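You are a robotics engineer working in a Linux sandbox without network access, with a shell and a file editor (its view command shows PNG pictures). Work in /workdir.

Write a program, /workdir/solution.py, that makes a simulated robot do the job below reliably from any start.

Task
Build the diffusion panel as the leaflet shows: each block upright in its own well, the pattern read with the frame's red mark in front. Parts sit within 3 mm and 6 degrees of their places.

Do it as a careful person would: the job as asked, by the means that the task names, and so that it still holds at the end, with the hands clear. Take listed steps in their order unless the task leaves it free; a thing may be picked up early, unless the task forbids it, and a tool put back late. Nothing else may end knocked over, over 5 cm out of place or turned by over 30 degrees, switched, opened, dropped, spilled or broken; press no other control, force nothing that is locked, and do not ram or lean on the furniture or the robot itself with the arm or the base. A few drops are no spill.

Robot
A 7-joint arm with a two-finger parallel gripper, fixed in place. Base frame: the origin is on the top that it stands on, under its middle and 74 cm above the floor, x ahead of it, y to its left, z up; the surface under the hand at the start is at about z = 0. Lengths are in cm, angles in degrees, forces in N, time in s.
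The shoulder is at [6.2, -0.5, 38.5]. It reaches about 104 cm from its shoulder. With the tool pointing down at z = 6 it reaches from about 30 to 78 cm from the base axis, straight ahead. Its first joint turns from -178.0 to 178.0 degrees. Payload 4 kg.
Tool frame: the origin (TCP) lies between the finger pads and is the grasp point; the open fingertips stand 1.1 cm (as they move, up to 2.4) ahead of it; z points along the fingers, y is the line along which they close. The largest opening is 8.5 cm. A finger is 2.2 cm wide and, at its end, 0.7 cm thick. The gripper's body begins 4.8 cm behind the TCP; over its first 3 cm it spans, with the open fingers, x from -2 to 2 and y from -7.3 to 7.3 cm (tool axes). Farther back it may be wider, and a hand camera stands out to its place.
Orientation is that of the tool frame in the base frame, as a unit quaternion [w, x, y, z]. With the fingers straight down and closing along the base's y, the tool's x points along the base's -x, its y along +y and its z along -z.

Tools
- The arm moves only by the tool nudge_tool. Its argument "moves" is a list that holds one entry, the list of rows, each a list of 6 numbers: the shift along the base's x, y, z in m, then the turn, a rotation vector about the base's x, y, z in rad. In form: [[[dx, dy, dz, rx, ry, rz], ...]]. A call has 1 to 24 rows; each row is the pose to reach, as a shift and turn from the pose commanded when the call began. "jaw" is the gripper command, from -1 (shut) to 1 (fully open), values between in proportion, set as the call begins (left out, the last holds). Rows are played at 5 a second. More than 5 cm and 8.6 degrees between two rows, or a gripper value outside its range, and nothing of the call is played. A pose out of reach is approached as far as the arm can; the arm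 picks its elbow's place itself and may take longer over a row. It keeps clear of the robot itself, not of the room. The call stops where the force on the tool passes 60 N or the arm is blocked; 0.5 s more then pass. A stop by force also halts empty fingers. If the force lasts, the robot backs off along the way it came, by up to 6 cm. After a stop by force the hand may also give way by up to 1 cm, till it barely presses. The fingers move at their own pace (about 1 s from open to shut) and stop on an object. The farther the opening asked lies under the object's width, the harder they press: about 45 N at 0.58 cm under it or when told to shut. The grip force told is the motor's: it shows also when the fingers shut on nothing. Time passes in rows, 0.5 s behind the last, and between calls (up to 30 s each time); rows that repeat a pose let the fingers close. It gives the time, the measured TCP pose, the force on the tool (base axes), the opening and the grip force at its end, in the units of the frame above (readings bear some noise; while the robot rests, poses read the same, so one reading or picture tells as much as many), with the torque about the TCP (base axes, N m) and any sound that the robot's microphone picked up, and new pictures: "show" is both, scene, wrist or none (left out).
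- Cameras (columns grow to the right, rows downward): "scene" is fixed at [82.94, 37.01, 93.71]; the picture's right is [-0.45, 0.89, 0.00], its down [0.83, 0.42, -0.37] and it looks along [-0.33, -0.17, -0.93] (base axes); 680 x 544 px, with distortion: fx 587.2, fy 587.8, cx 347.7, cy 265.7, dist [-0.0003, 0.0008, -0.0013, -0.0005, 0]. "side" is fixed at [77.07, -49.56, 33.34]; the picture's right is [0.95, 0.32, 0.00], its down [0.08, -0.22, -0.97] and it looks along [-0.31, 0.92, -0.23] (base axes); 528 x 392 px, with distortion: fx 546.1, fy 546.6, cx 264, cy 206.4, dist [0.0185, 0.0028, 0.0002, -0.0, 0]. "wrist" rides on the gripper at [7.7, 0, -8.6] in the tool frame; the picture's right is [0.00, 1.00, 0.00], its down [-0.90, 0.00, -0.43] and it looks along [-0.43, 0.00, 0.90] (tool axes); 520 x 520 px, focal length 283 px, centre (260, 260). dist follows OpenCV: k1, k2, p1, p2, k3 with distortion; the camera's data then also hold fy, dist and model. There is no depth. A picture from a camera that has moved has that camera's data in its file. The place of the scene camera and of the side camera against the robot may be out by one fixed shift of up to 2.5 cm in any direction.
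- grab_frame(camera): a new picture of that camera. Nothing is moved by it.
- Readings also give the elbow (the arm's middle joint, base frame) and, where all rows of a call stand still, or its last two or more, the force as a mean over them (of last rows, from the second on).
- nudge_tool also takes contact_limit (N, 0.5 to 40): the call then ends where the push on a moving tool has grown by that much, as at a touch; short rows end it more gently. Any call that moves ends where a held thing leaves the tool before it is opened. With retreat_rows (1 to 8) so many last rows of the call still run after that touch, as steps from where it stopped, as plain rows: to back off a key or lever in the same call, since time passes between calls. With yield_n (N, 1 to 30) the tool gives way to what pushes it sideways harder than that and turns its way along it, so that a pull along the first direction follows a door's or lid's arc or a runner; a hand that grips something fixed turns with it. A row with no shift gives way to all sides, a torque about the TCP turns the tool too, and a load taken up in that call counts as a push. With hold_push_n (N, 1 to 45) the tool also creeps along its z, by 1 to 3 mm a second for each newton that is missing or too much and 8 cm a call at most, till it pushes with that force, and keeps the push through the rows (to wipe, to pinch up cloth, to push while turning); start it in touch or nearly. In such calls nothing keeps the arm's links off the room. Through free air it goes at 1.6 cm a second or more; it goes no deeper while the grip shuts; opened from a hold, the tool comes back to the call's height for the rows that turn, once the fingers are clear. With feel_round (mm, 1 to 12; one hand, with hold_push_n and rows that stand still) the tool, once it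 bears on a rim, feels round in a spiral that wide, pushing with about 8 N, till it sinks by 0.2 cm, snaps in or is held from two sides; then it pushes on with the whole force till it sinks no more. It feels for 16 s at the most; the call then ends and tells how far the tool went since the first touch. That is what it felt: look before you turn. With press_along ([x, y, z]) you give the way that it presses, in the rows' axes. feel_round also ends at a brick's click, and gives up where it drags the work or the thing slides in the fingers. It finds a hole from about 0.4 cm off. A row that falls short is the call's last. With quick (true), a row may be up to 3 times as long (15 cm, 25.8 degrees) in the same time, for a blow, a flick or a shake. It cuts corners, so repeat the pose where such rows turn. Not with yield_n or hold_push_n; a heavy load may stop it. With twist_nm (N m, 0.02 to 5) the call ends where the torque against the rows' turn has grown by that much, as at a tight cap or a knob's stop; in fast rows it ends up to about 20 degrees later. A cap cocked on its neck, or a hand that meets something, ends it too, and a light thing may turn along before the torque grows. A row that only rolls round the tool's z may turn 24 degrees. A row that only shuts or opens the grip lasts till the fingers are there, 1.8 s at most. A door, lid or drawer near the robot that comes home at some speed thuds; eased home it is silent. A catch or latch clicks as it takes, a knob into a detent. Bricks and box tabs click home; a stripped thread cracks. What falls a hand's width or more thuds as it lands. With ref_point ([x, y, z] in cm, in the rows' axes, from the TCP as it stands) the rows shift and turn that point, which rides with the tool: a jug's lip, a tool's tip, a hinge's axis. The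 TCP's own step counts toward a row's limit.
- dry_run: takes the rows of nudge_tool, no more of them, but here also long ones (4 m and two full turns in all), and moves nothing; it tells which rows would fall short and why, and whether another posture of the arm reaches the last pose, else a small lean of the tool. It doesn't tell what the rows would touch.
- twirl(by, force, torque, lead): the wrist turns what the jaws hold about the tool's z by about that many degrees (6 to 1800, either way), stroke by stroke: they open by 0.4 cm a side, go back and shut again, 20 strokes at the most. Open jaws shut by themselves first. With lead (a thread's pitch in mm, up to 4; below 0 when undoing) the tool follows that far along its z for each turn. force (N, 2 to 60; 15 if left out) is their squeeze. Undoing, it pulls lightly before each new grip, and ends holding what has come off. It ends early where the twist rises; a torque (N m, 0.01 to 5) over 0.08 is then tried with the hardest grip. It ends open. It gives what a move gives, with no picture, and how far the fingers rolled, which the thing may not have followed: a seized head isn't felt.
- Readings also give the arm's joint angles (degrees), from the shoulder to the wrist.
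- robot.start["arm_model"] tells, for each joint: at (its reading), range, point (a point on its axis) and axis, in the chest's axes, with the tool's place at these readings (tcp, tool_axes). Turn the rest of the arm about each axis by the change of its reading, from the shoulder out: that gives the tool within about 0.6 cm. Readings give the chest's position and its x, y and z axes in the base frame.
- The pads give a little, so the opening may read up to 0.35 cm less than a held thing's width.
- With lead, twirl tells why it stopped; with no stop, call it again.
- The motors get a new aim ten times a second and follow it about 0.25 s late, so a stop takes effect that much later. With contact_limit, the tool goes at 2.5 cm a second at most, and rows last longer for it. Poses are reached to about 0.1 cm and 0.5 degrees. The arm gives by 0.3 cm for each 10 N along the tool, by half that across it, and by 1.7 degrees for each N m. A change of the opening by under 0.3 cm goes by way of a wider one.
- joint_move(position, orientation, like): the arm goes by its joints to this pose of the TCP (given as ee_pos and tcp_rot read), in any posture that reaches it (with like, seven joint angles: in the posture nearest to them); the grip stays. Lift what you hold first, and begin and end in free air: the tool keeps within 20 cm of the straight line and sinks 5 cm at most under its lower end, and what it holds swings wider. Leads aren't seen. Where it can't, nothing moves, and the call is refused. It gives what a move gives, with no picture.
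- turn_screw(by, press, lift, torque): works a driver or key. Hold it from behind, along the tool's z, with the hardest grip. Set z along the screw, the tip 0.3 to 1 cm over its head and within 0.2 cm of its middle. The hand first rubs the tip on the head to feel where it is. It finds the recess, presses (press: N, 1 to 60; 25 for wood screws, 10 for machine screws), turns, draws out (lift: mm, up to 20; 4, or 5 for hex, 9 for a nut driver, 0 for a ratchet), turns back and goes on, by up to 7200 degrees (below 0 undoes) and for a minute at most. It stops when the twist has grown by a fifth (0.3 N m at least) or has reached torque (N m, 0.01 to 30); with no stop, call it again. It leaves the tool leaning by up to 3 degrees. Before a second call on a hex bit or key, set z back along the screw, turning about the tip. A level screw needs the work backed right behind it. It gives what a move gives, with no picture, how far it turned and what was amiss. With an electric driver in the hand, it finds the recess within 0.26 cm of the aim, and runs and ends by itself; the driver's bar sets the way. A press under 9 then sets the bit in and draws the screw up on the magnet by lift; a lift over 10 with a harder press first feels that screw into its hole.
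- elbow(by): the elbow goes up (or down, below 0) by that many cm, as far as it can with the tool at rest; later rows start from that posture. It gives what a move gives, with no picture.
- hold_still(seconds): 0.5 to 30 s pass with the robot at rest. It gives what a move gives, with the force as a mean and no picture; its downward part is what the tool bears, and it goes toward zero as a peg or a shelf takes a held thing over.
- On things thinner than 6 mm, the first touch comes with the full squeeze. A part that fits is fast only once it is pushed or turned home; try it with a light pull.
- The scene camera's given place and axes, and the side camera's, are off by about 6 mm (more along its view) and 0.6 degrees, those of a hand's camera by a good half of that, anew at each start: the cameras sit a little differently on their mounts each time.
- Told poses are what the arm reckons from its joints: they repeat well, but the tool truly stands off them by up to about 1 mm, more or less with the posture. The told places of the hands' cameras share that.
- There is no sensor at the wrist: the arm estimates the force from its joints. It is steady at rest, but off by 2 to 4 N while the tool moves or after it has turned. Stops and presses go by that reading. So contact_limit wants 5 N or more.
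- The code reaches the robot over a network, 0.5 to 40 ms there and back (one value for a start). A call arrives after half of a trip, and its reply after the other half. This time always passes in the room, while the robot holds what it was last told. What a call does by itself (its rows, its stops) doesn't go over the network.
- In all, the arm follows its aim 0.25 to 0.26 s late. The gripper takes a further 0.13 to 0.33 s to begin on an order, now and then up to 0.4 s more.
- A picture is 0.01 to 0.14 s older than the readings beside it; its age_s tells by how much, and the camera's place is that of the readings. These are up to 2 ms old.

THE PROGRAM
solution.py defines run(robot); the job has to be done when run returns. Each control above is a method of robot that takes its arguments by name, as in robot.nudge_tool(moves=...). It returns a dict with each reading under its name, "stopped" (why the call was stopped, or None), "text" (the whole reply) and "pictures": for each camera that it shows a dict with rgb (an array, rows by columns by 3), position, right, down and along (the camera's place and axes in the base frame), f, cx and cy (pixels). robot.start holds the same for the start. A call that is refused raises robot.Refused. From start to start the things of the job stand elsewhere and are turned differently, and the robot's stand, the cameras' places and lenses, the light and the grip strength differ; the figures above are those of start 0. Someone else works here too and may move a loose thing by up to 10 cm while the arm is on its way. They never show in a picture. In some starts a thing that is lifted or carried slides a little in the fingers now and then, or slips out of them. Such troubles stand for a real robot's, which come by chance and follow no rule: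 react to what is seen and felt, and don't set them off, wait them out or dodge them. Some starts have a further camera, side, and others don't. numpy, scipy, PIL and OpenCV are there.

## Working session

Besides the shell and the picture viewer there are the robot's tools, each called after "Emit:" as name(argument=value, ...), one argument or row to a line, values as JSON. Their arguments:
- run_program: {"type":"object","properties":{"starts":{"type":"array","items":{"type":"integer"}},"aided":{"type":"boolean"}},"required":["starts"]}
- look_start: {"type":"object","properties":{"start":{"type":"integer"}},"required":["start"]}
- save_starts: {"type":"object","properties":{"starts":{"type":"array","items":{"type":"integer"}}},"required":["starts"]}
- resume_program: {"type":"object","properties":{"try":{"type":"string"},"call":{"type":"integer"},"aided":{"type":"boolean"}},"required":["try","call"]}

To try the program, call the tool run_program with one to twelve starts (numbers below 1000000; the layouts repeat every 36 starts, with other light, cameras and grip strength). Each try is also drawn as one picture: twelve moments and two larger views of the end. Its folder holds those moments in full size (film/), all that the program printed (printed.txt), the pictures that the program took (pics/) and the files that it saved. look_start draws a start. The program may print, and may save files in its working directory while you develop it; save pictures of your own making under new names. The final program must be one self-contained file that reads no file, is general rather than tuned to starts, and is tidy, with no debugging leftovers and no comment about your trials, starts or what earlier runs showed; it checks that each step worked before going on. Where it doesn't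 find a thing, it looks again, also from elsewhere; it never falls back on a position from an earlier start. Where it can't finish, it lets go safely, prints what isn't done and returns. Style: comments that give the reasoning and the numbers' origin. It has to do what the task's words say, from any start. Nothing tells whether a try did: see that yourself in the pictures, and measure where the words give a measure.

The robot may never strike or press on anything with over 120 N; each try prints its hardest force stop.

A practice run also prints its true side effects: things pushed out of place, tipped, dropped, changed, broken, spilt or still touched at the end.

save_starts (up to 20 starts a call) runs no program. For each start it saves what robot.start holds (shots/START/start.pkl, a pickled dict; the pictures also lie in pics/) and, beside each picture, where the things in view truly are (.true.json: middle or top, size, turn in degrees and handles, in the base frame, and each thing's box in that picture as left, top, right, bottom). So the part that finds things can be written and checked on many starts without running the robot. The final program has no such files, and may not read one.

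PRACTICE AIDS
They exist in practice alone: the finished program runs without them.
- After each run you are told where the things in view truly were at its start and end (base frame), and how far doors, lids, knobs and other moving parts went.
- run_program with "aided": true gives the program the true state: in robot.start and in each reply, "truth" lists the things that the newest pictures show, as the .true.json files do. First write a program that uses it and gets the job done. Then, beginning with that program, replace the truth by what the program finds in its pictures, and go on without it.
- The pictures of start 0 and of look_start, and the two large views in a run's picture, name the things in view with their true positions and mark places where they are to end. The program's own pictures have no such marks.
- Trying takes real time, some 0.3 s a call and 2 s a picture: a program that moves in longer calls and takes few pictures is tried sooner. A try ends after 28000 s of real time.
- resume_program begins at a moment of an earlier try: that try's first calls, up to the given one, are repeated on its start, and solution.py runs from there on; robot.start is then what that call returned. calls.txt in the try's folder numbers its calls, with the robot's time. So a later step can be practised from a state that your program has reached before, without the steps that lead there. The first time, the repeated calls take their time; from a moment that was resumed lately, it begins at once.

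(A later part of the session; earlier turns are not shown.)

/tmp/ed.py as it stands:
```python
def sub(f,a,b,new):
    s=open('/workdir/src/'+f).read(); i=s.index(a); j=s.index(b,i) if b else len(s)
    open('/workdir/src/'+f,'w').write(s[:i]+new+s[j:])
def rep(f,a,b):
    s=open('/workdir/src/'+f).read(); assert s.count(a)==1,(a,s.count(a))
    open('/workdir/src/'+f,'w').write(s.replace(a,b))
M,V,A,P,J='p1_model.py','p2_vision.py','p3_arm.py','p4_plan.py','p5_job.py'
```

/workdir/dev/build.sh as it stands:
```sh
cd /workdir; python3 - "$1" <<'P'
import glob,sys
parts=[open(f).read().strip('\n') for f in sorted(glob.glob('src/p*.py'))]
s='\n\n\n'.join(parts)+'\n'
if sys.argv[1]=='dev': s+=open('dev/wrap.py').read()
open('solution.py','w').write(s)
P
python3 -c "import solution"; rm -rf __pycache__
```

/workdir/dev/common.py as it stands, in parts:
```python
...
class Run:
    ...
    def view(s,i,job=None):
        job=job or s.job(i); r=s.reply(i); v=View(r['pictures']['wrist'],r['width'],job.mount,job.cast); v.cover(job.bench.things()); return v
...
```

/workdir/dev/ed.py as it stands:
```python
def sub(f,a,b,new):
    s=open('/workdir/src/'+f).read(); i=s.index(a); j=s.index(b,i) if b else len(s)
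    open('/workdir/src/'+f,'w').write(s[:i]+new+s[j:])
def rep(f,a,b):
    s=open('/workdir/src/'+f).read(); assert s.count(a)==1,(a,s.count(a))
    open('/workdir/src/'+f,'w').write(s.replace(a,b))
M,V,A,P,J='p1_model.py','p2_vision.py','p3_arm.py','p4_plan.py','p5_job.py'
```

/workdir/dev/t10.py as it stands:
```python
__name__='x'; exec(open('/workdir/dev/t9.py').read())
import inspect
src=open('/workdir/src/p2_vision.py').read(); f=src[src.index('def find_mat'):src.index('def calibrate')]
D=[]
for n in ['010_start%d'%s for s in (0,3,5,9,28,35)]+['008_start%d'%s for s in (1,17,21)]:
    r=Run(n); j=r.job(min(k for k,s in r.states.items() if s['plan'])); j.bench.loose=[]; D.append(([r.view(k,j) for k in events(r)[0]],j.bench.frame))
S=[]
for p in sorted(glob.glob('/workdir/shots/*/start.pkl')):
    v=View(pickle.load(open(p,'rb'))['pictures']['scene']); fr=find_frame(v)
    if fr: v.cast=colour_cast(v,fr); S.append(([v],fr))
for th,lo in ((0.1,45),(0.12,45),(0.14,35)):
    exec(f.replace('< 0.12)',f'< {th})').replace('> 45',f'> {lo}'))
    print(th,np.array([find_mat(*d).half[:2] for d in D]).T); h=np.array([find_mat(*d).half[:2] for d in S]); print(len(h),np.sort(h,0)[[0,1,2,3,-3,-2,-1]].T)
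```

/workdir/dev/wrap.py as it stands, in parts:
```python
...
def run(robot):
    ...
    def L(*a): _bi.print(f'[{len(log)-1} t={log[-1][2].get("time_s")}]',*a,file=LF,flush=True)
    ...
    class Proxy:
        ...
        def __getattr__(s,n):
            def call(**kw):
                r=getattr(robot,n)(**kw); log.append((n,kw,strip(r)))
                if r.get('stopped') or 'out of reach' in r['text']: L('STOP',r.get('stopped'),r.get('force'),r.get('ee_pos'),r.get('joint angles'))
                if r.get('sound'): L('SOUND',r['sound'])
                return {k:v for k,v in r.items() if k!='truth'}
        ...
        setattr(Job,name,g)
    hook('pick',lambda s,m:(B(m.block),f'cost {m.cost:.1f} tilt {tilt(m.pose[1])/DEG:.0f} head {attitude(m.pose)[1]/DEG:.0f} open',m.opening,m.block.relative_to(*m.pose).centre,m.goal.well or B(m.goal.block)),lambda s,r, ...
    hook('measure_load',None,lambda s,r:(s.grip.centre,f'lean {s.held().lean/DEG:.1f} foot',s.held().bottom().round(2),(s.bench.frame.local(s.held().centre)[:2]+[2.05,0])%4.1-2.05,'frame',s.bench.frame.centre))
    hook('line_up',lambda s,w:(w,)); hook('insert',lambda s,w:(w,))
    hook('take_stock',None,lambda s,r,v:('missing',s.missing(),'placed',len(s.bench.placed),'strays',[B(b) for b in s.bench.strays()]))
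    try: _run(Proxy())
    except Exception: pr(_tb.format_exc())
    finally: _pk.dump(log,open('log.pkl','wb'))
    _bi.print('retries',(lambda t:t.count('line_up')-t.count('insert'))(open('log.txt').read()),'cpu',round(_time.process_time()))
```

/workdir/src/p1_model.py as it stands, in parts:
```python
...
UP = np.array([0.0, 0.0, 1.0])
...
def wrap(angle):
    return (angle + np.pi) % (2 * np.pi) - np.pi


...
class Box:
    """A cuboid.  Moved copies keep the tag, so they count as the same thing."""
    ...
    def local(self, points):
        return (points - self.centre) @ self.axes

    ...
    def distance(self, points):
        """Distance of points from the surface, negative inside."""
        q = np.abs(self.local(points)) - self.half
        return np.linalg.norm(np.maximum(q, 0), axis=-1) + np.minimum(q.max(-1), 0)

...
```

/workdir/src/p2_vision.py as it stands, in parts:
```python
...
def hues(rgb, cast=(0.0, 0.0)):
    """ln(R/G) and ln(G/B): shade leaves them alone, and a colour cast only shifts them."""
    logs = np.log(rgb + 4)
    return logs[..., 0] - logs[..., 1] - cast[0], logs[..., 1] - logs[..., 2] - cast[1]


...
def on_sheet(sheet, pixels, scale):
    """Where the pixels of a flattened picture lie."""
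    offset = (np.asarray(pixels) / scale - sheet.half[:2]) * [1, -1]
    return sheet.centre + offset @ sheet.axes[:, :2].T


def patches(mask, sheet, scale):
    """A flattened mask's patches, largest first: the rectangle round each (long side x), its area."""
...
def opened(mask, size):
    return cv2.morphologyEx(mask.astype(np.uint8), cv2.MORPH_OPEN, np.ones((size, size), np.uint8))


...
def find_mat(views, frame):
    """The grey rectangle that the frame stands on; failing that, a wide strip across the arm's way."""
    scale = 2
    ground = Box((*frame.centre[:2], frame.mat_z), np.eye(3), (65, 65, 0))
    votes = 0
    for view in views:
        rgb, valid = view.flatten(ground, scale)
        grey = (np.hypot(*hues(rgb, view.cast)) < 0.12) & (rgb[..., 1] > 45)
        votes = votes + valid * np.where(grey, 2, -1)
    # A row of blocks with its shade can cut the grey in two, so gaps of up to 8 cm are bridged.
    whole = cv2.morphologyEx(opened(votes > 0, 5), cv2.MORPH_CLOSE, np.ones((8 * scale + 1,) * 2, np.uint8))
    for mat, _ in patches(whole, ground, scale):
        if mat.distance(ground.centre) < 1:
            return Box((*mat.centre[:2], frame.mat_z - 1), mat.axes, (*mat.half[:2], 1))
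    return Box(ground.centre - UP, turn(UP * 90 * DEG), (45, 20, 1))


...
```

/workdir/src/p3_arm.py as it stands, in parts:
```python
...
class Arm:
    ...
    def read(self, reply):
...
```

```bash
cd /workdir && python3 - <<'E'
exec(open('dev/ed.py').read())
sub(V,'        grey = (np.hypot(*hues(rgb, view.cast)) < 0.12)','    return Box(ground.centre - UP, turn','''        grey = (np.hypot(*hues(rgb, view.cast)) < 0.1) & (rgb[..., 1] > 45)
        votes = votes + valid * np.where(grey, 2, -1)
    grey = opened(votes > 0, 5)
    places = on_sheet(ground, np.moveaxis(np.indices(grey.shape)[::-1], 0, -1), scale)
    for part, _ in patches(grey, ground, scale):
        if part.distance(ground.centre) < 1:
            # A row of blocks with its shade can cut an end off, so gaps of up to 8 cm are bridged.
            along = int(np.argmax(np.abs(frame.axes[:, 0] @ part.axes)))
            strip = grey * (np.abs(part.local(places)[..., 1]) < part.half[1])
            whole = cv2.morphologyEx(strip, cv2.MORPH_CLOSE, np.ones((8 * scale + 1,) * 2, np.uint8))
            mat, _ = next(patches(whole, ground, scale))
            return Box((*mat.centre[:2], frame.mat_z - 1), mat.axes, (*mat.half[:2], 1))
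''')
rep(V,"            along = int(np.argmax(np.abs(frame.axes[:, 0] @ part.axes)))\n","")
rep(V,"votes = votes + valid * np.where(grey, 2, -1)","votes = votes + valid * np.where(grey, 2 * (rgb[..., 0] < 250), -1)    # glare looks grey on anything")
s=open('dev/t10.py').read()
s=s.replace("'< 0.12)'","'< 0.1)'")
open('dev/t10.py','w').write(s)
E
python3 dev/t10.py
```

```text
0.1 [[39.5  39.5  39.72 39.5  39.75 39.75 39.5  39.5  39.5 ]
 [15.5  15.75 16.15 15.5  15.75 16.   15.5  15.5  15.75]]
36 [[39.5  39.5  39.5  39.5  39.93 43.   52.  ]
 [13.25 15.5  15.5  15.5  16.33 16.34 16.35]]
0.12 [[39.5  39.5  39.78 39.5  39.75 39.75 39.5  39.5  39.5 ]
 [15.5  15.75 16.2  15.5  15.75 16.   15.5  15.5  15.75]]
36 [[39.5  39.5  39.5  39.5  39.97 43.25 52.  ]
 [15.5  15.5  15.5  15.75 16.37 16.37 16.38]]
0.14 [[39.75 39.5  39.78 39.5  40.   39.75 39.5  39.5  39.75]
 [15.5  15.75 16.41 15.5  16.   16.   15.5  15.5  15.75]]
36 [[39.5  39.5  39.5  39.5  47.75 48.25 52.  ]
 [15.5  15.5  15.5  15.75 16.38 16.39 16.4 ]]
```

```bash
cd /workdir && python3 - <<'E'
exec(open('dev/ed.py').read())
rep(V,"view.cast)) < 0.1) & (rgb[..., 1] > 45)","view.cast)) < 0.12) & (rgb[..., 1] > 45)")
rep(V,"[..., 1]) < part.half[1])","[..., 1]) < part.half[1] + 0.3)")
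s=open('dev/wrap.py').read()
s=s.replace("                r=getattr(robot,n)(**kw)","                if len(log)>600: raise RuntimeError('dev abort')\n                if n=='elbow' or 'feel_round' in kw: L('SPECIAL',n,'feel' if 'feel_round' in kw else '')\n                r=getattr(robot,n)(**kw)")
s=s.replace("(lambda t:t.count('line_up')-t.count('insert'))","(lambda t:(t.count('line_up')-t.count('insert'),'feel',t.count('nudge_tool feel'),'elbow',t.count('SPECIAL elbow'),'calls',len(log)))")
open('dev/wrap.py','w').write(s)
E
bash dev/build.sh dev
```

```text
(no output)
```

Emit:
run_program(
  starts=[0,5,9,6,8,10,11,13,14,16],
  aided=true,
)

```text
start 0: the program ran to its end; ended at 576 s after 246 calls; force stops 0; side effects: none; picture: runs/013_start0/film.png
truly, at the start (base frame, cm): panel frame middle [46.8, 27.0, 2.2], turned 90.0 degrees; panel block middle [52.3, 2.0, 3.4], turned 86.0 degrees; panel block middle [45.3, -5.0, 5.4], turned 93.0 degrees; panel block middle [52.3, 45.0, 2.4], turned 91.0 degrees; panel block middle [44.8, 53.7, 4.4], turned 169.0 degrees; panel block middle [45.3, 9.0, 3.4], turned 87.0 degrees; panel block middle [38.3, 45.0, 4.4], turned 94.0 degrees; panel block middle [59.3, 45.0, 2.4], turned 92.0 degrees; panel block middle [52.3, 52.0, 3.4], turned 90.0 degrees; panel block middle [38.3, 2.0, 5.4], turned 88.0 degrees; panel block middle [59.3, 2.0, 2.4], turned 86.0 degrees; panel block middle [45.3, 59.0, 5.4], turned 93.0 degrees; panel block middle [51.0, -3.6, 4.4], turned 84.0 degrees; panel block middle [52.3, 59.0, 5.4], turned 89.0 degrees; panel block middle [57.9, 10.3, 2.4], turned 1.0 degrees; panel block middle [36.7, 8.5, 4.4], turned -45.0 degrees
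truly, at the end (base frame, cm): panel frame middle [46.8, 27.0, 2.2], turned 90.0 degrees; panel block middle [53.0, 31.1, 4.9], turned 0.0 degrees; panel block middle [40.7, 22.9, 6.9], turned 90.0 degrees; panel block middle [48.8, 31.1, 3.9], turned 90.0 degrees; panel block middle [52.9, 27.0, 5.9], turned 90.0 degrees; panel block middle [40.7, 35.2, 4.9], turned 0.0 degrees; panel block middle [48.9, 22.9, 5.9], turned 180.0 degrees; panel block middle [44.7, 35.2, 3.9], turned -180.0 degrees; panel block middle [44.8, 27.0, 4.9], turned 0.0 degrees; panel block middle [44.8, 31.1, 6.9], turned 90.0 degrees; panel block middle [44.8, 22.9, 3.9], turned 90.0 degrees; panel block middle [48.9, 27.0, 6.9], turned 90.0 degrees; panel block middle [40.7, 31.1, 5.9], turned 0.0 degrees; panel block middle [48.9, 18.8, 6.9], turned 90.0 degrees; panel block middle [40.6, 27.0, 3.9], turned 0.0 degrees; panel block middle [44.8, 18.8, 5.9], turned 0.0 degrees
[246] The panel is built.
retries (0, 'feel', 0, 'elbow', 3, 'calls', 247) cpu 64

start 5: the program ran to its end; ended at 560 s after 240 calls; force stops 0; side effects: none; picture: runs/013_start5/film.png
truly, at the start (base frame, cm): panel frame middle [47.2, 27.3, 2.2], turned 90.0 degrees; panel block middle [52.5, 2.3, 3.4], turned 86.0 degrees; panel block middle [45.4, -4.6, 5.4], turned 93.0 degrees; panel block middle [52.8, 45.3, 2.4], turned 91.0 degrees; panel block middle [45.9, 52.4, 4.4], turned 89.0 degrees; panel block middle [45.5, 9.4, 3.4], turned 87.0 degrees; panel block middle [40.4, 43.9, 4.4], turned 60.0 degrees; panel block middle [59.1, 43.9, 2.4], turned -137.0 degrees; panel block middle [54.3, 52.0, 3.4], turned 178.0 degrees; panel block middle [38.5, 2.4, 5.4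], turned 88.0 degrees; panel block middle [59.5, 2.2, 2.4], turned 86.0 degrees; panel block middle [46.0, 59.4, 5.4], turned 93.0 degrees; panel block middle [52.4, -4.7, 4.4], turned 91.0 degrees; panel block middle [53.0, 59.3, 5.4], turned 89.0 degrees; panel block middle [59.5, 9.2, 2.4], turned 87.0 degrees; panel block middle [38.5, 9.4, 4.4], turned 94.0 degrees
truly, at the end (base frame, cm): panel frame middle [47.2, 27.3, 2.2], turned 90.0 degrees; panel block middle [45.2, 27.4, 4.9], turned 89.0 degrees; panel block middle [41.0, 23.3, 6.9], turned 89.0 degrees; panel block middle [53.2, 19.1, 3.9], turned 89.0 degrees; panel block middle [53.3, 27.3, 5.9], turned 89.0 degrees; panel block middle [53.4, 31.4, 4.9], turned -1.0 degrees; panel block middle [45.1, 19.1, 5.9], turned 90.0 degrees; panel block middle [45.2, 35.5, 3.9], turned 179.0 degrees; panel block middle [53.3, 23.2, 4.9], turned 180.0 degrees; panel block middle [53.4, 35.5, 6.9], turned 89.0 degrees; panel block middle [45.1, 23.3, 3.9], turned 89.0 degrees; panel block middle [49.2, 19.1, 6.9], turned 89.0 degrees; panel block middle [41.0, 31.5, 5.9], turned 179.0 degrees; panel block middle [49.2, 27.3, 6.9], turned 0.0 degrees; panel block middle [41.0, 27.4, 3.9], turned 90.0 degrees; panel block middle [49.3, 35.6, 5.9], turned 180.0 degrees
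[240] The panel is built.
retries (0, 'feel', 0, 'elbow', 0, 'calls', 241) cpu 59

start 9: the program ran to its end; ended at 588 s after 252 calls; force stops 0; side effects: none; picture: runs/013_start9/film.png
truly, at the start (base frame, cm): panel frame middle [46.8, 27.0, 2.2], turned 90.0 degrees; panel block middle [53.7, 2.3, 3.4], turned -1.0 degrees; panel block middle [45.3, -5.0, 5.4], turned 93.0 degrees; panel block middle [52.3, 45.0, 2.4], turned 91.0 degrees; panel block middle [46.2, 51.0, 4.4], turned -124.0 degrees; panel block middle [45.3, 9.0, 3.4], turned 87.0 degrees; panel block middle [38.3, 45.0, 4.4], turned 94.0 degrees; panel block middle [60.6, 44.8, 2.4], turned -177.0 degrees; panel block middle [52.3, 52.0, 3.4], turned 90.0 degrees; panel block middle [38.3, 2.0, 5.4], turned 88.0 degrees; panel block middle [60.8, 1.6, 2.4], turned -83.0 degrees; panel block middle [45.3, 59.0, 5.4], turned 93.0 degrees; panel block middle [52.3, -5.0, 4.4], turned 91.0 degrees; panel block middle [52.3, 59.0, 5.4], turned 89.0 degrees; panel block middle [60.6, 9.3, 2.4], turned 174.0 degrees; panel block middle [38.3, 9.0, 4.4], turned 94.0 degrees
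truly, at the end (base frame, cm): panel frame middle [46.8, 27.0, 2.2], turned 90.0 degrees; panel block middle [40.7, 18.9, 4.9], turned 0.0 degrees; panel block middle [40.7, 22.9, 6.9], turned 90.0 degrees; panel block middle [48.8, 31.1, 3.9], turned 90.0 degrees; panel block middle [40.6, 31.1, 5.9], turned -180.0 degrees; panel block middle [53.0, 22.9, 4.9], turned 0.0 degrees; panel block middle [48.9, 22.9, 5.9], turned -180.0 degrees; panel block middle [44.7, 35.3, 3.9], turned -90.0 degrees; panel block middle [52.9, 31.2, 4.9], turned -180.0 degrees; panel block middle [44.7, 31.1, 6.9], turned 90.0 degrees; panel block middle [44.8, 23.0, 3.9], turned -90.0 degrees; panel block middle [48.9, 27.0, 6.9], turned 90.0 degrees; panel block middle [44.8, 18.8, 5.9], turned 90.0 degrees; panel block middle [48.9, 18.8, 6.9], turned 90.0 degrees; panel block middle [40.6, 27.0, 3.9], turned -180.0 degrees; panel block middle [48.9, 35.2, 5.9], turned -180.0 degrees
[252] The panel is built.
retries (0, 'feel', 0, 'elbow', 1, 'calls', 253) cpu 66

start 6: the program ran to its end; ended at 611 s after 258 calls; force stops 0; side effects: none; picture: runs/013_start6/film.png
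truly, at the start (base frame, cm): panel frame middle [46.8, 27.0, 2.2], turned 90.0 degrees; panel block middle [52.3, 2.0, 3.4], turned 86.0 degrees; panel block middle [45.3, -5.0, 5.4], turned 93.0 degrees; panel block middle [52.3, 45.0, 2.4], turned 91.0 degrees; panel block middle [45.3, 52.0, 4.4], turned 89.0 degrees; panel block middle [45.3, 9.0, 3.4], turned 87.0 degrees; panel block middle [38.3, 45.0, 4.4], turned 94.0 degrees; panel block middle [60.1, 46.4, 2.4], turned -125.0 degrees; panel block middle [52.0, 53.5, 3.4], turned 103.0 degrees; panel block middle [38.3, 2.0, 5.4], turned 88.0 degrees; panel block middle [60.8, 0.5, 2.4], turned -84.0 degrees; panel block middle [45.3, 59.0, 5.4], turned 93.0 degrees; panel block middle [52.3, -5.0, 4.4], turned 91.0 degrees; panel block middle [52.3, 59.0, 5.4], turned 89.0 degrees; panel block middle [59.3, 9.0, 2.4], turned 87.0 degrees; panel block middle [38.3, 9.0, 4.4], turned 94.0 degrees
truly, at the end (base frame, cm): panel frame middle [46.9, 27.2, 2.2], turned 91.0 degrees; panel block middle [44.8, 27.2, 4.9], turned 91.0 degrees; panel block middle [40.8, 23.0, 6.9], turned 90.0 degrees; panel block middle [40.8, 27.1, 3.9], turned 91.0 degrees; panel block middle [48.8, 35.4, 5.9], turned 91.0 degrees; panel block middle [40.6, 35.3, 4.9], turned 91.0 degrees; panel block middle [45.0, 19.0, 5.9], turned -179.0 degrees; panel block middle [53.2, 19.1, 3.9], turned -179.0 degrees; panel block middle [53.0, 31.4, 4.9], turned -179.0 degrees; panel block middle [52.9, 35.6, 6.9], turned 1.0 degrees; panel block middle [44.7, 35.4, 3.9], turned -89.0 degrees; panel block middle [49.0, 27.3, 6.9], turned 91.0 degrees; panel block middle [40.7, 31.2, 5.9], turned -179.0 degrees; panel block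 middle [49.1, 19.1, 6.9], turned 91.0 degrees; panel block middle [44.9, 23.1, 3.9], turned 91.0 degrees; panel block middle [49.0, 23.2, 5.9], turned -179.0 degrees
[202] the fingers don't line up with the brown block.
[258] The panel is built.
retries (0, 'feel', 1, 'elbow', 2, 'calls', 259) cpu 65

start 8: the program ran to its end; ended at 730 s after 311 calls; force stops 0; side effects: none; picture: runs/013_start8/film.png
truly, at the start (base frame, cm): panel frame middle [47.3, 28.7, 2.2], turned 90.0 degrees; panel block middle [54.5, 3.0, 3.4], turned -85.0 degrees; panel block middle [45.7, -3.3, 5.4], turned 93.0 degrees; panel block middle [52.9, 46.7, 2.4], turned 91.0 degrees; panel block middle [45.9, 53.7, 4.4], turned 89.0 degrees; panel block middle [45.8, 10.7, 3.4], turned 87.0 degrees; panel block middle [38.9, 46.8, 4.4], turned 94.0 degrees; panel block middle [59.9, 46.7, 2.4], turned 92.0 degrees; panel block middle [52.9, 53.7, 3.4], turned 90.0 degrees; panel block middle [38.8, 3.8, 5.4], turned 88.0 degrees; panel block middle [59.8, 3.7, 2.4], turned 86.0 degrees; panel block middle [45.9, 60.7, 5.4], turned 93.0 degrees; panel block middle [52.7, -3.3, 4.4], turned 91.0 degrees; panel block middle [52.9, 60.7, 5.4], turned 89.0 degrees; panel block middle [59.8, 10.7, 2.4], turned 87.0 degrees; panel block middle [38.8, 10.8, 4.4], turned 94.0 degrees
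truly, at the end (base frame, cm): panel frame middle [47.5, 28.8, 2.2], turned 90.0 degrees; panel block middle [41.3, 20.6, 4.9], turned -1.0 degrees; panel block middle [41.4, 24.7, 6.9], turned 90.0 degrees; panel block middle [49.6, 32.8, 3.9], turned 90.0 degrees; panel block middle [53.6, 28.7, 5.9], turned -91.0 degrees; panel block middle [53.6, 24.6, 4.9], turned -90.0 degrees; panel block middle [45.4, 20.5, 5.9], turned 179.0 degrees; panel block middle [53.6, 20.5, 3.9], turned 180.0 degrees; panel block middle [53.7, 32.8, 4.9], turned 0.0 degrees; panel block middle [45.5, 32.8, 6.9], turned 90.0 degrees; panel block middle [45.5, 24.6, 3.9], turned 90.0 degrees; panel block middle [49.6, 20.5, 6.9], turned 90.0 degrees; panel block middle [41.4, 32.9, 5.9], turned 180.0 degrees; panel block middle [49.6, 28.8, 6.9], turned 0.0 degrees; panel block middle [41.4, 28.8, 3.9], turned 90.0 degrees; panel block middle [49.6, 24.6, 5.9], turned -180.0 degrees
[102] the teal block has left the fingers.
[198] the fingers don't line up with the orange block.
[256] the brown block has left the fingers.
[278] the brown block has left the fingers.
[311] The panel is built.
retries (0, 'feel', 2, 'elbow', 3, 'calls', 312) cpu 77

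start 10: the program ran to its end; ended at 595 s after 248 calls; force stops 0; side effects: none; picture: runs/013_start10/film.png
truly, at the start (base frame, cm): panel frame middle [46.8, 27.0, 2.2], turned 90.0 degrees; panel block middle [52.3, 2.0, 3.4], turned 86.0 degrees; panel block middle [43.7, -4.2, 5.4], turned 87.0 degrees; panel block middle [52.3, 45.0, 2.4], turned 91.0 degrees; panel block middle [44.4, 51.0, 4.4], turned -49.0 degrees; panel block middle [45.3, 9.0, 3.4], turned 87.0 degrees; panel block middle [38.3, 45.0, 4.4], turned 94.0 degrees; panel block middle [57.8, 45.4, 2.4], turned -65.0 degrees; panel block middle [50.7, 52.5, 3.4], turned 25.0 degrees; panel block middle [38.3, 2.0, 5.4], turned 88.0 degrees; panel block middle [59.3, 2.0, 2.4], turned 86.0 degrees; panel block middle [46.3, 59.3, 5.4], turned 104.0 degrees; panel block middle [52.3, -5.0, 4.4], turned 91.0 degrees; panel block middle [52.3, 59.0, 5.4], turned 89.0 degrees; panel block middle [59.3, 9.0, 2.4], turned 87.0 degrees; panel block middle [38.3, 9.0, 4.4], turned 94.0 degrees
truly, at the end (base frame, cm): panel frame middle [46.8, 27.1, 2.2], turned 90.0 degrees; panel block middle [44.8, 27.1, 4.9], turned 90.0 degrees; panel block middle [44.7, 31.2, 6.9], turned 90.0 degrees; panel block middle [44.7, 35.3, 3.9], turned 90.0 degrees; panel block middle [44.7, 18.9, 5.9], turned -90.0 degrees; panel block middle [40.6, 35.2, 4.9], turned 91.0 degrees; panel block middle [48.8, 23.0, 5.9], turned -179.0 degrees; panel block middle [48.8, 31.2, 3.9], turned 0.0 degrees; panel block middle [52.9, 31.2, 4.9], turned 91.0 degrees; panel block middle [40.7, 22.9, 6.9], turned 90.0 degrees; panel block middle [44.8, 23.0, 3.9], turned 90.0 degrees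; panel block middle [48.8, 27.1, 6.9], turned 90.0 degrees; panel block middle [40.6, 31.1, 5.9], turned 0.0 degrees; panel block middle [48.9, 18.9, 6.9], turned 91.0 degrees; panel block middle [40.7, 27.1, 3.9], turned 90.0 degrees; panel block middle [48.8, 35.3, 5.9], turned -179.0 degrees
[248] The panel is built.
retries (0, 'feel', 1, 'elbow', 2, 'calls', 249) cpu 65

start 11: the program ran to its end; ended at 585 s after 254 calls; force stops 0; side effects: none; picture: runs/013_start11/film.png
truly, at the start (base frame, cm): panel frame middle [46.8, 27.0, 2.2], turned 90.0 degrees; panel block middle [51.2, 0.0, 3.4], turned 4.0 degrees; panel block middle [45.3, -5.0, 5.4], turned 93.0 degrees; panel block middle [52.3, 45.0, 2.4], turned 91.0 degrees; panel block middle [45.3, 52.0, 4.4], turned 89.0 degrees; panel block middle [45.3, 9.0, 3.4], turned 87.0 degrees; panel block middle [38.3, 45.0, 4.4], turned 94.0 degrees; panel block middle [59.3, 45.0, 2.4], turned 92.0 degrees; panel block middle [52.3, 52.0, 3.4], turned 90.0 degrees; panel block middle [38.3, 2.0, 5.4], turned 88.0 degrees; panel block middle [58.0, 1.5, 2.4], turned 8.0 degrees; panel block middle [45.3, 59.0, 5.4], turned 93.0 degrees; panel block middle [52.3, -5.0, 4.4], turned 91.0 degrees; panel block middle [52.3, 59.0, 5.4], turned 89.0 degrees; panel block middle [59.3, 9.0, 2.4], turned 87.0 degrees; panel block middle [38.3, 9.0, 4.4], turned 94.0 degrees
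truly, at the end (base frame, cm): panel frame middle [46.8, 27.0, 2.2], turned 90.0 degrees; panel block middle [53.0, 31.1, 4.9], turned 90.0 degrees; panel block middle [40.7, 22.9, 6.9], turned 90.0 degrees; panel block middle [48.9, 31.1, 3.9], turned 90.0 degrees; panel block middle [52.9, 27.0, 5.9], turned 90.0 degrees; panel block middle [40.7, 35.2, 4.9], turned 90.0 degrees; panel block middle [44.8, 18.8, 5.9], turned -180.0 degrees; panel block middle [44.7, 35.2, 3.9], turned 180.0 degrees; panel block middle [53.0, 22.9, 4.9], turned 180.0 degrees; panel block middle [44.8, 31.1, 6.9], turned 90.0 degrees; panel block middle [44.8, 22.9, 3.9], turned 0.0 degrees; panel block middle [48.9, 27.0, 6.9], turned 90.0 degrees; panel block middle [40.6, 31.1, 5.9], turned 0.0 degrees; panel block middle [48.9, 18.8, 6.9], turned 90.0 degrees; panel block middle [40.7, 27.0, 3.9], turned 90.0 degrees; panel block middle [48.9, 22.9, 5.9], turned 90.0 degrees
[154] the orange block isn't where it was.
[254] The panel is built.
retries (0, 'feel', 1, 'elbow', 3, 'calls', 255) cpu 62

start 13: the program ran to its end; ended at 571 s after 244 calls; force stops 0; side effects: none; picture: runs/013_start13/film.png
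truly, at the start (base frame, cm): panel frame middle [46.8, 27.0, 2.2], turned 90.0 degrees; panel block middle [52.3, 2.0, 3.4], turned 86.0 degrees; panel block middle [44.3, -7.0, 5.4], turned -156.0 degrees; panel block middle [52.3, 45.0, 2.4], turned 91.0 degrees; panel block middle [45.3, 52.0, 4.4], turned 89.0 degrees; panel block middle [45.3, 9.0, 3.4], turned 87.0 degrees; panel block middle [38.3, 45.0, 4.4], turned 94.0 degrees; panel block middle [59.3, 45.0, 2.4], turned 92.0 degrees; panel block middle [52.3, 52.0, 3.4], turned 90.0 degrees; panel block middle [38.3, 2.0, 5.4], turned 88.0 degrees; panel block middle [59.3, 2.0, 2.4], turned 86.0 degrees; panel block middle [45.3, 59.0, 5.4], turned 93.0 degrees; panel block middle [52.3, -5.0, 4.4], turned 91.0 degrees; panel block middle [51.6, 59.9, 5.4], turned 130.0 degrees; panel block middle [58.6, 10.0, 2.4], turned 75.0 degrees; panel block middle [38.3, 9.0, 4.4], turned 94.0 degrees
truly, at the end (base frame, cm): panel frame middle [46.8, 27.0, 2.2], turned 90.0 degrees; panel block middle [44.8, 27.0, 4.9], turned 90.0 degrees; panel block middle [52.9, 35.2, 6.9], turned 180.0 degrees; panel block middle [48.9, 31.1, 3.9], turned 90.0 degrees; panel block middle [53.0, 27.0, 5.9], turned 90.0 degrees; panel block middle [40.7, 35.2, 4.9], turned 90.0 degrees; panel block middle [48.9, 22.9, 5.9], turned -180.0 degrees; panel block middle [44.7, 35.2, 3.9], turned -180.0 degrees; panel block middle [53.0, 31.1, 4.9], turned 180.0 degrees; panel block middle [40.7, 22.9, 6.9], turned 90.0 degrees; panel block middle [40.6, 27.0, 3.9], turned 90.0 degrees; panel block middle [48.9, 18.8, 6.9], turned 90.0 degrees; panel block middle [40.6, 31.1, 5.9], turned 0.0 degrees; panel block middle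 [48.9, 27.0, 6.9], turned 90.0 degrees; panel block middle [44.8, 22.9, 3.9], turned 90.0 degrees; panel block middle [48.9, 35.2, 5.9], turned -180.0 degrees
[244] The panel is built.
retries (0, 'feel', 1, 'elbow', 1, 'calls', 245) cpu 62

start 14: the program ran to its end; ended at 658 s after 273 calls; force stops 0; side effects: none; picture: runs/013_start14/film.png
truly, at the start (base frame, cm): panel frame middle [46.8, 27.0, 2.2], turned 90.0 degrees; panel block middle [52.3, 2.0, 3.4], turned 86.0 degrees; panel block middle [46.1, -6.1, 5.4], turned 129.0 degrees; panel block middle [52.3, 45.0, 2.4], turned 91.0 degrees; panel block middle [45.3, 52.0, 4.4], turned 89.0 degrees; panel block middle [44.8, 10.5, 3.4], turned 38.0 degrees; panel block middle [38.7, 43.4, 4.4], turned 93.0 degrees; panel block middle [59.3, 45.0, 2.4], turned 92.0 degrees; panel block middle [52.3, 52.0, 3.4], turned 90.0 degrees; panel block middle [38.3, 2.0, 5.4], turned 88.0 degrees; panel block middle [59.3, 2.0, 2.4], turned 86.0 degrees; panel block middle [45.3, 59.0, 5.4], turned 93.0 degrees; panel block middle [52.3, -5.0, 4.4], turned 91.0 degrees; panel block middle [52.3, 59.0, 5.4], turned 89.0 degrees; panel block middle [59.3, 9.0, 2.4], turned 87.0 degrees; panel block middle [38.3, 9.0, 4.4], turned 94.0 degrees
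truly, at the end (base frame, cm): panel frame middle [46.7, 27.3, 2.2], turned 89.0 degrees; panel block middle [44.7, 27.3, 4.9], turned 89.0 degrees; panel block middle [52.9, 35.4, 6.9], turned -1.0 degrees; panel block middle [48.8, 31.3, 3.9], turned 89.0 degrees; panel block middle [52.8, 27.2, 5.9], turned 89.0 degrees; panel block middle [40.4, 19.1, 4.9], turned -1.0 degrees; panel block middle [44.5, 19.1, 5.9], turned 89.0 degrees; panel block middle [44.8, 35.5, 3.9], turned 179.0 degrees; panel block middle [52.8, 31.2, 4.9], turned -1.0 degrees; panel block middle [40.4, 23.2, 6.9], turned 89.0 degrees; panel block middle [44.6, 23.2, 3.9], turned 89.0 degrees; panel block middle [48.7, 27.3, 6.9], turned 89.0 degrees; panel block middle [40.6, 31.4, 5.9], turned 179.0 degrees; panel block middle [48.6, 19.1, 6.9], turned 89.0 degrees; panel block middle [40.6, 27.4, 3.9], turned 89.0 degrees; panel block middle [48.7, 23.1, 5.9], turned 179.0 degrees
[218] the brown block has left the fingers.
[273] The panel is built.
retries (0, 'feel', 2, 'elbow', 2, 'calls', 274) cpu 79

start 16: the program ran to its end; ended at 645 s after 267 calls; force stops 0; side effects: none; picture: runs/013_start16/film.png
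truly, at the start (base frame, cm): panel frame middle [47.0, 32.0, 2.2], turned 90.0 degrees; panel block middle [52.6, 7.0, 3.4], turned 86.0 degrees; panel block middle [45.6, 0.0, 5.4], turned 93.0 degrees; panel block middle [53.3, 49.7, 2.4], turned -62.0 degrees; panel block middle [45.5, 57.0, 4.4], turned 89.0 degrees; panel block middle [45.9, 15.9, 3.4], turned 113.0 degrees; panel block middle [38.5, 50.0, 4.4], turned 94.0 degrees; panel block middle [59.5, 50.0, 2.4], turned 92.0 degrees; panel block middle [52.5, 57.0, 3.4], turned 90.0 degrees; panel block middle [38.6, 7.0, 5.4], turned 88.0 degrees; panel block middle [59.6, 7.0, 2.4], turned 86.0 degrees; panel block middle [45.5, 64.0, 5.4], turned 93.0 degrees; panel block middle [52.6, 0.0, 4.4], turned 91.0 degrees; panel block middle [52.5, 64.0, 5.4], turned 89.0 degrees; panel block middle [59.6, 14.0, 2.4], turned 87.0 degrees; panel block middle [39.5, 15.4, 4.4], turned -88.0 degrees
truly, at the end (base frame, cm): panel frame middle [47.4, 32.3, 2.2], turned 90.0 degrees; panel block middle [41.3, 40.5, 4.9], turned 90.0 degrees; panel block middle [45.4, 36.4, 6.9], turned 89.0 degrees; panel block middle [49.4, 36.3, 3.9], turned -91.0 degrees; panel block middle [49.5, 40.5, 5.9], turned 89.0 degrees; panel block middle [41.2, 24.1, 4.9], turned 89.0 degrees; panel block middle [49.4, 28.1, 5.9], turned 89.0 degrees; panel block middle [53.4, 24.0, 3.9], turned 180.0 degrees; panel block middle [53.5, 28.1, 4.9], turned -90.0 degrees; panel block middle [41.3, 28.2, 6.9], turned 90.0 degrees; panel block middle [45.4, 28.2, 3.9], turned 90.0 degrees; panel block middle [49.4, 24.0, 6.9], turned 180.0 degrees; panel block middle [41.3, 36.4, 5.9], turned 0.0 degrees; panel block middle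 [49.5, 32.3, 6.9], turned -1.0 degrees; panel block middle [41.3, 32.3, 3.9], turned 90.0 degrees; panel block middle [45.3, 24.0, 5.9], turned -91.0 degrees
[187] the fingers don't line up with the orange block.
[267] The panel is built.
retries (0, 'feel', 2, 'elbow', 1, 'calls', 268) cpu 71
```

```bash
cd /workdir; ls runs/013_start8 runs/013_start8/film; for s in 6 8 16; do echo == $s; grep -n -B3 -A3 "line up" runs/013_start$s/log.txt | cut -c1-200 | head -12; done; for s in 6 8 10 11 13 14 16; do echo == $s; grep -B3 -A2 "tool feel" runs/013_start$s/log.txt | cut -c1-170 | head -14; done
```

```text
runs/013_start8:
calls.txt
film
film.png
log.pkl
log.txt
pics
printed.txt
solution.py

runs/013_start8/film:
00_0s.png
01_26s.png
02_69s.png
03_106s.png
04_137s.png
05_174s.png
06_224s.png
07_278s.png
08_346s.png
09_477s.png
10_592s.png
11_730s.png
== 6
119-[193 t=456.5] SPECIAL nudge_tool feel
120-[195 t=475.1] measure_load done [0.   0.04 4.07] lean 0.3 foot 2.36 [-0.1   0.02] frame [46.89 27.19  2.14]
121-[197 t=478.6] pick B[38.28  1.95  5.39] lean 0 cost 0.0 tilt 0 head -3 open 5.2 [0.   0.   4.12] (1, 3)
122:[202 t=487.1] PRINT Looking again, as the fingers don't line up with the brown block.
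123-[208 t=497.5] take_stock done missing [0, 0, 0, 0] placed 16 strays []
124-[208 t=497.5] pick B[40.02 53.27  5.39] lean 0 cost 0.1 tilt 0 head 14 open 5.2 [0.   0.   4.12] (1, 3)
125-[212 t=507.8] pick done [0.03 0.   4.07] 3.59
== 8
113-[189 t=455.1] SPECIAL nudge_tool feel
114-[191 t=473.7] measure_load done [0.01 0.03 5.39] lean 0.5 foot 2.22 [-0.09 -0.  ] frame [47.42 28.68  2.1 ]
115-[193 t=476.7] pick O[45.84 53.71  4.35] lean 0 cost 2.4 tilt 0 head -2 open 5.2 [ 0.   -0.    4.72] (2, 4)
116:[198 t=485.2] PRINT Looking again, as the fingers don't line up with the orange block.
117-[204 t=495.5] take_stock done missing [0, 0, 0, 0] placed 13 strays []
118-[204 t=495.5] pick O[45.54  3.2   4.35] lean 0 cost 3.2 tilt 0 head 9 open 5.2 [-0.    0.    4.72] (2, 4)
119-[208 t=506.1] pick done [-0.01  0.    4.69] 3.59
== 16
106-[178 t=435.0] SPECIAL nudge_tool feel
107-[180 t=453.6] measure_load done [0.01 0.06 4.48] lean 0.2 foot 2.41 [0.12 0.3 ] frame [47.29 32.23  2.1 ]
108-[182 t=456.7] pick O[45.51  6.93  4.35] lean 0 cost 2.4 tilt 0 head -3 open 5.2 [0.   0.   4.72] (3, 2)
109:[187 t=465.6] PRINT Looking again, as the fingers don't line up with the orange block.
110-[193 t=478.5] take_stock done missing [0, 0, 0, 0] placed 14 strays []
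111-[193 t=478.5] pick O[45.47  6.98  4.35] lean 0 cost 2.9 tilt 0 head 88 open 5.2 [0.   0.   4.72] (3, 2)
112-[197 t=487.8] pick done [-0.01  0.    4.7 ] 3.6
== 6
[191 t=453.4] measure_load done [0.   0.03 4.07] lean 0.1 foot 3.79 [ 0.04 -0.09] frame [46.81 26.93  2.14]
[192 t=455.6] STOP stopped in row 7: the force on the tool changed by as much as was asked; the commanded pose now lies on the row's line, as far along as the tool got [-
[193 t=456.5] measure_load done [0.   0.03 4.11] lean 0.1 foot 3.22 [ 0.02 -0.03] frame [46.82 26.92  2.14]
[193 t=456.5] SPECIAL nudge_tool feel
[195 t=475.1] measure_load done [0.   0.04 4.07] lean 0.3 foot 2.36 [-0.1   0.02] frame [46.89 27.19  2.14]
[197 t=478.6] pick B[38.28  1.95  5.39] lean 0 cost 0.0 tilt 0 head -3 open 5.2 [0.   0.   4.12] (1, 3)
== 8
[78 t=203.7] measure_load done [0.05 0.02 3.05] lean 0.2 foot 3.63 [-0.05 -0.01] frame [47.19 28.66  2.1 ]
[79 t=206.3] STOP stopped in row 9: the force on the tool changed by as much as was asked; the commanded pose now lies on the row's line, as far along as the tool got [-0
[80 t=207.2] measure_load done [0.05 0.02 3.04] lean 0.1 foot 2.9 [-0.02 -0.03] frame [47.2  28.65  2.1 ]
[80 t=207.2] SPECIAL nudge_tool feel
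[81 t=210.8] STOP stopped in row 3: it sank and bears again, or is held from two sides; the commanded pose is now the measured one [1.1, 0.8, 0.1] [41.1, 20.45, 7.87] [26
[82 t=211.8] measure_load done [0.05 0.02 3.03] lean 1.1 foot 2.29 [-0.09 -0.2 ] frame [47.21 28.65  2.1 ]
--
[187 t=451.8] measure_load done [0.01 0.01 5.39] lean 0.3 foot 3.72 [ 0.   -0.04] frame [47.23 28.69  2.1 ]
[188 t=454.2] STOP stopped in row 8: the force on the tool changed by as much as was asked; the commanded pose now lies on the row's line, as far along as the tool got [-
[189 t=455.1] measure_load done [0.01 0.01 5.41] lean 0.3 foot 3.01 [ 0.01 -0.02] frame [47.23 28.67  2.1 ]
[189 t=455.1] SPECIAL nudge_tool feel
[191 t=473.7] measure_load done [0.01 0.03 5.39] lean 0.5 foot 2.22 [-0.09 -0.  ] frame [47.42 28.68  2.1 ]
[193 t=476.7] pick O[45.84 53.71  4.35] lean 0 cost 2.4 tilt 0 head -2 open 5.2 [ 0.   -0.    4.72] (2, 4)
== 10
[124 t=302.1] measure_load done [-0.08  0.    3.84] lean 0.1 foot 3.69 [-0.01  0.01] frame [46.7  26.99  2.11]
[125 t=304.6] STOP stopped in row 9: the force on the tool changed by as much as was asked; the commanded pose now lies on the row's line, as far along as the tool got [-
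[126 t=305.5] measure_load done [-0.08  0.01  3.83] lean 0.1 foot 3.08 [ 0.06 -0.  ] frame [46.69 26.98  2.11]
[126 t=305.5] SPECIAL nudge_tool feel
[128 t=324.1] measure_load done [-0.08  0.01  3.83] lean 0.5 foot 2.24 [-0.01  0.03] frame [46.67 27.05  2.11]
[130 t=327.7] pick O[52.21 -5.    4.36] lean 0 cost 0.5 tilt 0 head 1 open 5.2 [0.   0.   3.12] (0, 3)
== 11
[92 t=224.8] measure_load done [-0.13 -0.01  3.33] lean 0.2 foot 3.86 [-0.    0.01] frame [46.85 27.06  2.16]
[93 t=227.2] STOP stopped in row 9: the force on the tool changed by as much as was asked; the commanded pose now lies on the row's line, as far along as the tool got [-2
[94 t=228.2] measure_load done [-0.13 -0.01  3.38] lean 0.5 foot 3.1 [0.03 0.1 ] frame [46.86 27.07  2.16]
[94 t=228.2] SPECIAL nudge_tool feel
[95 t=231.2] STOP stopped in row 3: it sank and bears again, or is held from two sides; the commanded pose is now the measured one [-0.8, -1.9, -0.1] [40.51, 35.18, 8.24]
[96 t=232.1] measure_load done [-0.13 -0.01  3.38] lean 0.2 foot 2.32 [-0.04  0.16] frame [46.86 27.05  2.16]
== 13
[55 t=153.7] measure_load done [0.03 0.02 2.73] lean 0.1 foot 3.83 [0.04 0.  ] frame [46.83 27.02  2.24]
[56 t=156.0] STOP stopped in row 8: the force on the tool changed by as much as was asked; the commanded pose now lies on the row's line, as far along as the tool got [-1
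[57 t=157.0] measure_load done [0.03 0.02 2.72] lean 0.1 foot 3.3 [ 0.06 -0.02] frame [46.81 27.02  2.24]
[57 t=157.0] SPECIAL nudge_tool feel
[58 t=159.7] STOP stopped in row 3: it sank and bears again, or is held from two sides; the commanded pose is now the measured one [-0.9, 2.0, 0.0] [48.85, 31.12, 6.69] [
[59 t=160.6] measure_load done [0.03 0.03 2.77] lean 0.3 foot 2.42 [-0.01 -0.01] frame [46.8  27.02  2.24]
== 14
[157 t=380.0] measure_load done [-0.    0.01  3.2 ] lean 0.2 foot 3.76 [ 0.07 -0.02] frame [46.71 27.06  2.13]
[158 t=382.2] STOP stopped in row 8: the force on the tool changed by as much as was asked; the commanded pose now lies on the row's line, as far along as the tool got [-
[159 t=383.2] measure_load done [-0.    0.01  3.18] lean 0.2 foot 3.22 [0.02 0.02] frame [46.71 27.04  2.13]
[159 t=383.2] SPECIAL nudge_tool feel
[160 t=386.2] STOP stopped in row 3: it sank and bears again, or is held from two sides; the commanded pose is now the measured one [-2.6, 0.5, -0.2] [48.78, 22.99, 9.03]
[161 t=387.2] measure_load done [-0.    0.01  3.2 ] lean 0.3 foot 2.35 [-0.03  0.02] frame [46.73 27.05  2.13]
--
[171 t=408.8] measure_load done [ 0.03 -0.01  4.22] lean 0.1 foot 3.79 [ 0.02 -0.04] frame [46.74 27.08  2.13]
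[172 t=411.2] STOP stopped in row 8: the force on the tool changed by as much as was asked; the commanded pose now lies on the row's line, as far along as the tool got [-
[173 t=412.1] measure_load done [ 0.03 -0.    4.21] lean 0.1 foot 3.2 [ 0.01 -0.03] frame [46.72 27.06  2.13]
[173 t=412.1] SPECIAL nudge_tool feel
[175 t=430.8] measure_load done [0.03 0.02 4.23] lean 0.6 foot 2.32 [-0.03 -0.01] frame [46.63 27.28  2.13]
[177 t=434.0] pick O[45.18 52.06  4.38] lean 0 cost 2.4 tilt 0 head -1 open 5.2 [0.   0.   4.72] (3, 2)
== 16
[79 t=205.6] measure_load done [-0.08  0.01  2.22] lean 0.2 foot 3.69 [-0.03 -0.04] frame [46.93 31.96  2.1 ]
[80 t=207.9] STOP stopped in row 8: the force on the tool changed by as much as was asked; the commanded pose now lies on the row's line, as far along as the tool got [-1
[81 t=208.8] measure_load done [-0.08  0.02  2.21] lean 0.2 foot 3.09 [0.02 0.05] frame [46.97 31.98  2.1 ]
[81 t=208.8] SPECIAL nudge_tool feel
[83 t=227.5] measure_load done [-0.08  0.01  2.21] lean 0.1 foot 2.26 [0.04 0.14] frame [47.09 32.02  2.1 ]
[85 t=231.1] pick T[52.48  6.96  3.35] lean 0 cost 2.4 tilt 0 head -4 open 5.2 [ 0.   -0.    3.72] (0, 4)
--
[176 t=431.8] measure_load done [0.01 0.03 4.72] lean 0.2 foot 3.8 [-0.02  0.01] frame [47.1  32.01  2.1 ]
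[177 t=434.1] STOP stopped in row 8: the force on the tool changed by as much as was asked; the commanded pose now lies on the row's line, as far along as the tool got [2
[178 t=435.0] measure_load done [0.01 0.04 4.7 ] lean 0.2 foot 3.21 [ 0.04 -0.03] frame [47.08 32.01  2.1 ]
[178 t=435.0] SPECIAL nudge_tool feel
[180 t=453.6] measure_load done [0.01 0.06 4.48] lean 0.2 foot 2.41 [0.12 0.3 ] frame [47.29 32.23  2.1 ]
[182 t=456.7] pick O[45.51  6.93  4.35] lean 0 cost 2.4 tilt 0 head -3 open 5.2 [0.   0.   4.72] (3, 2)
```

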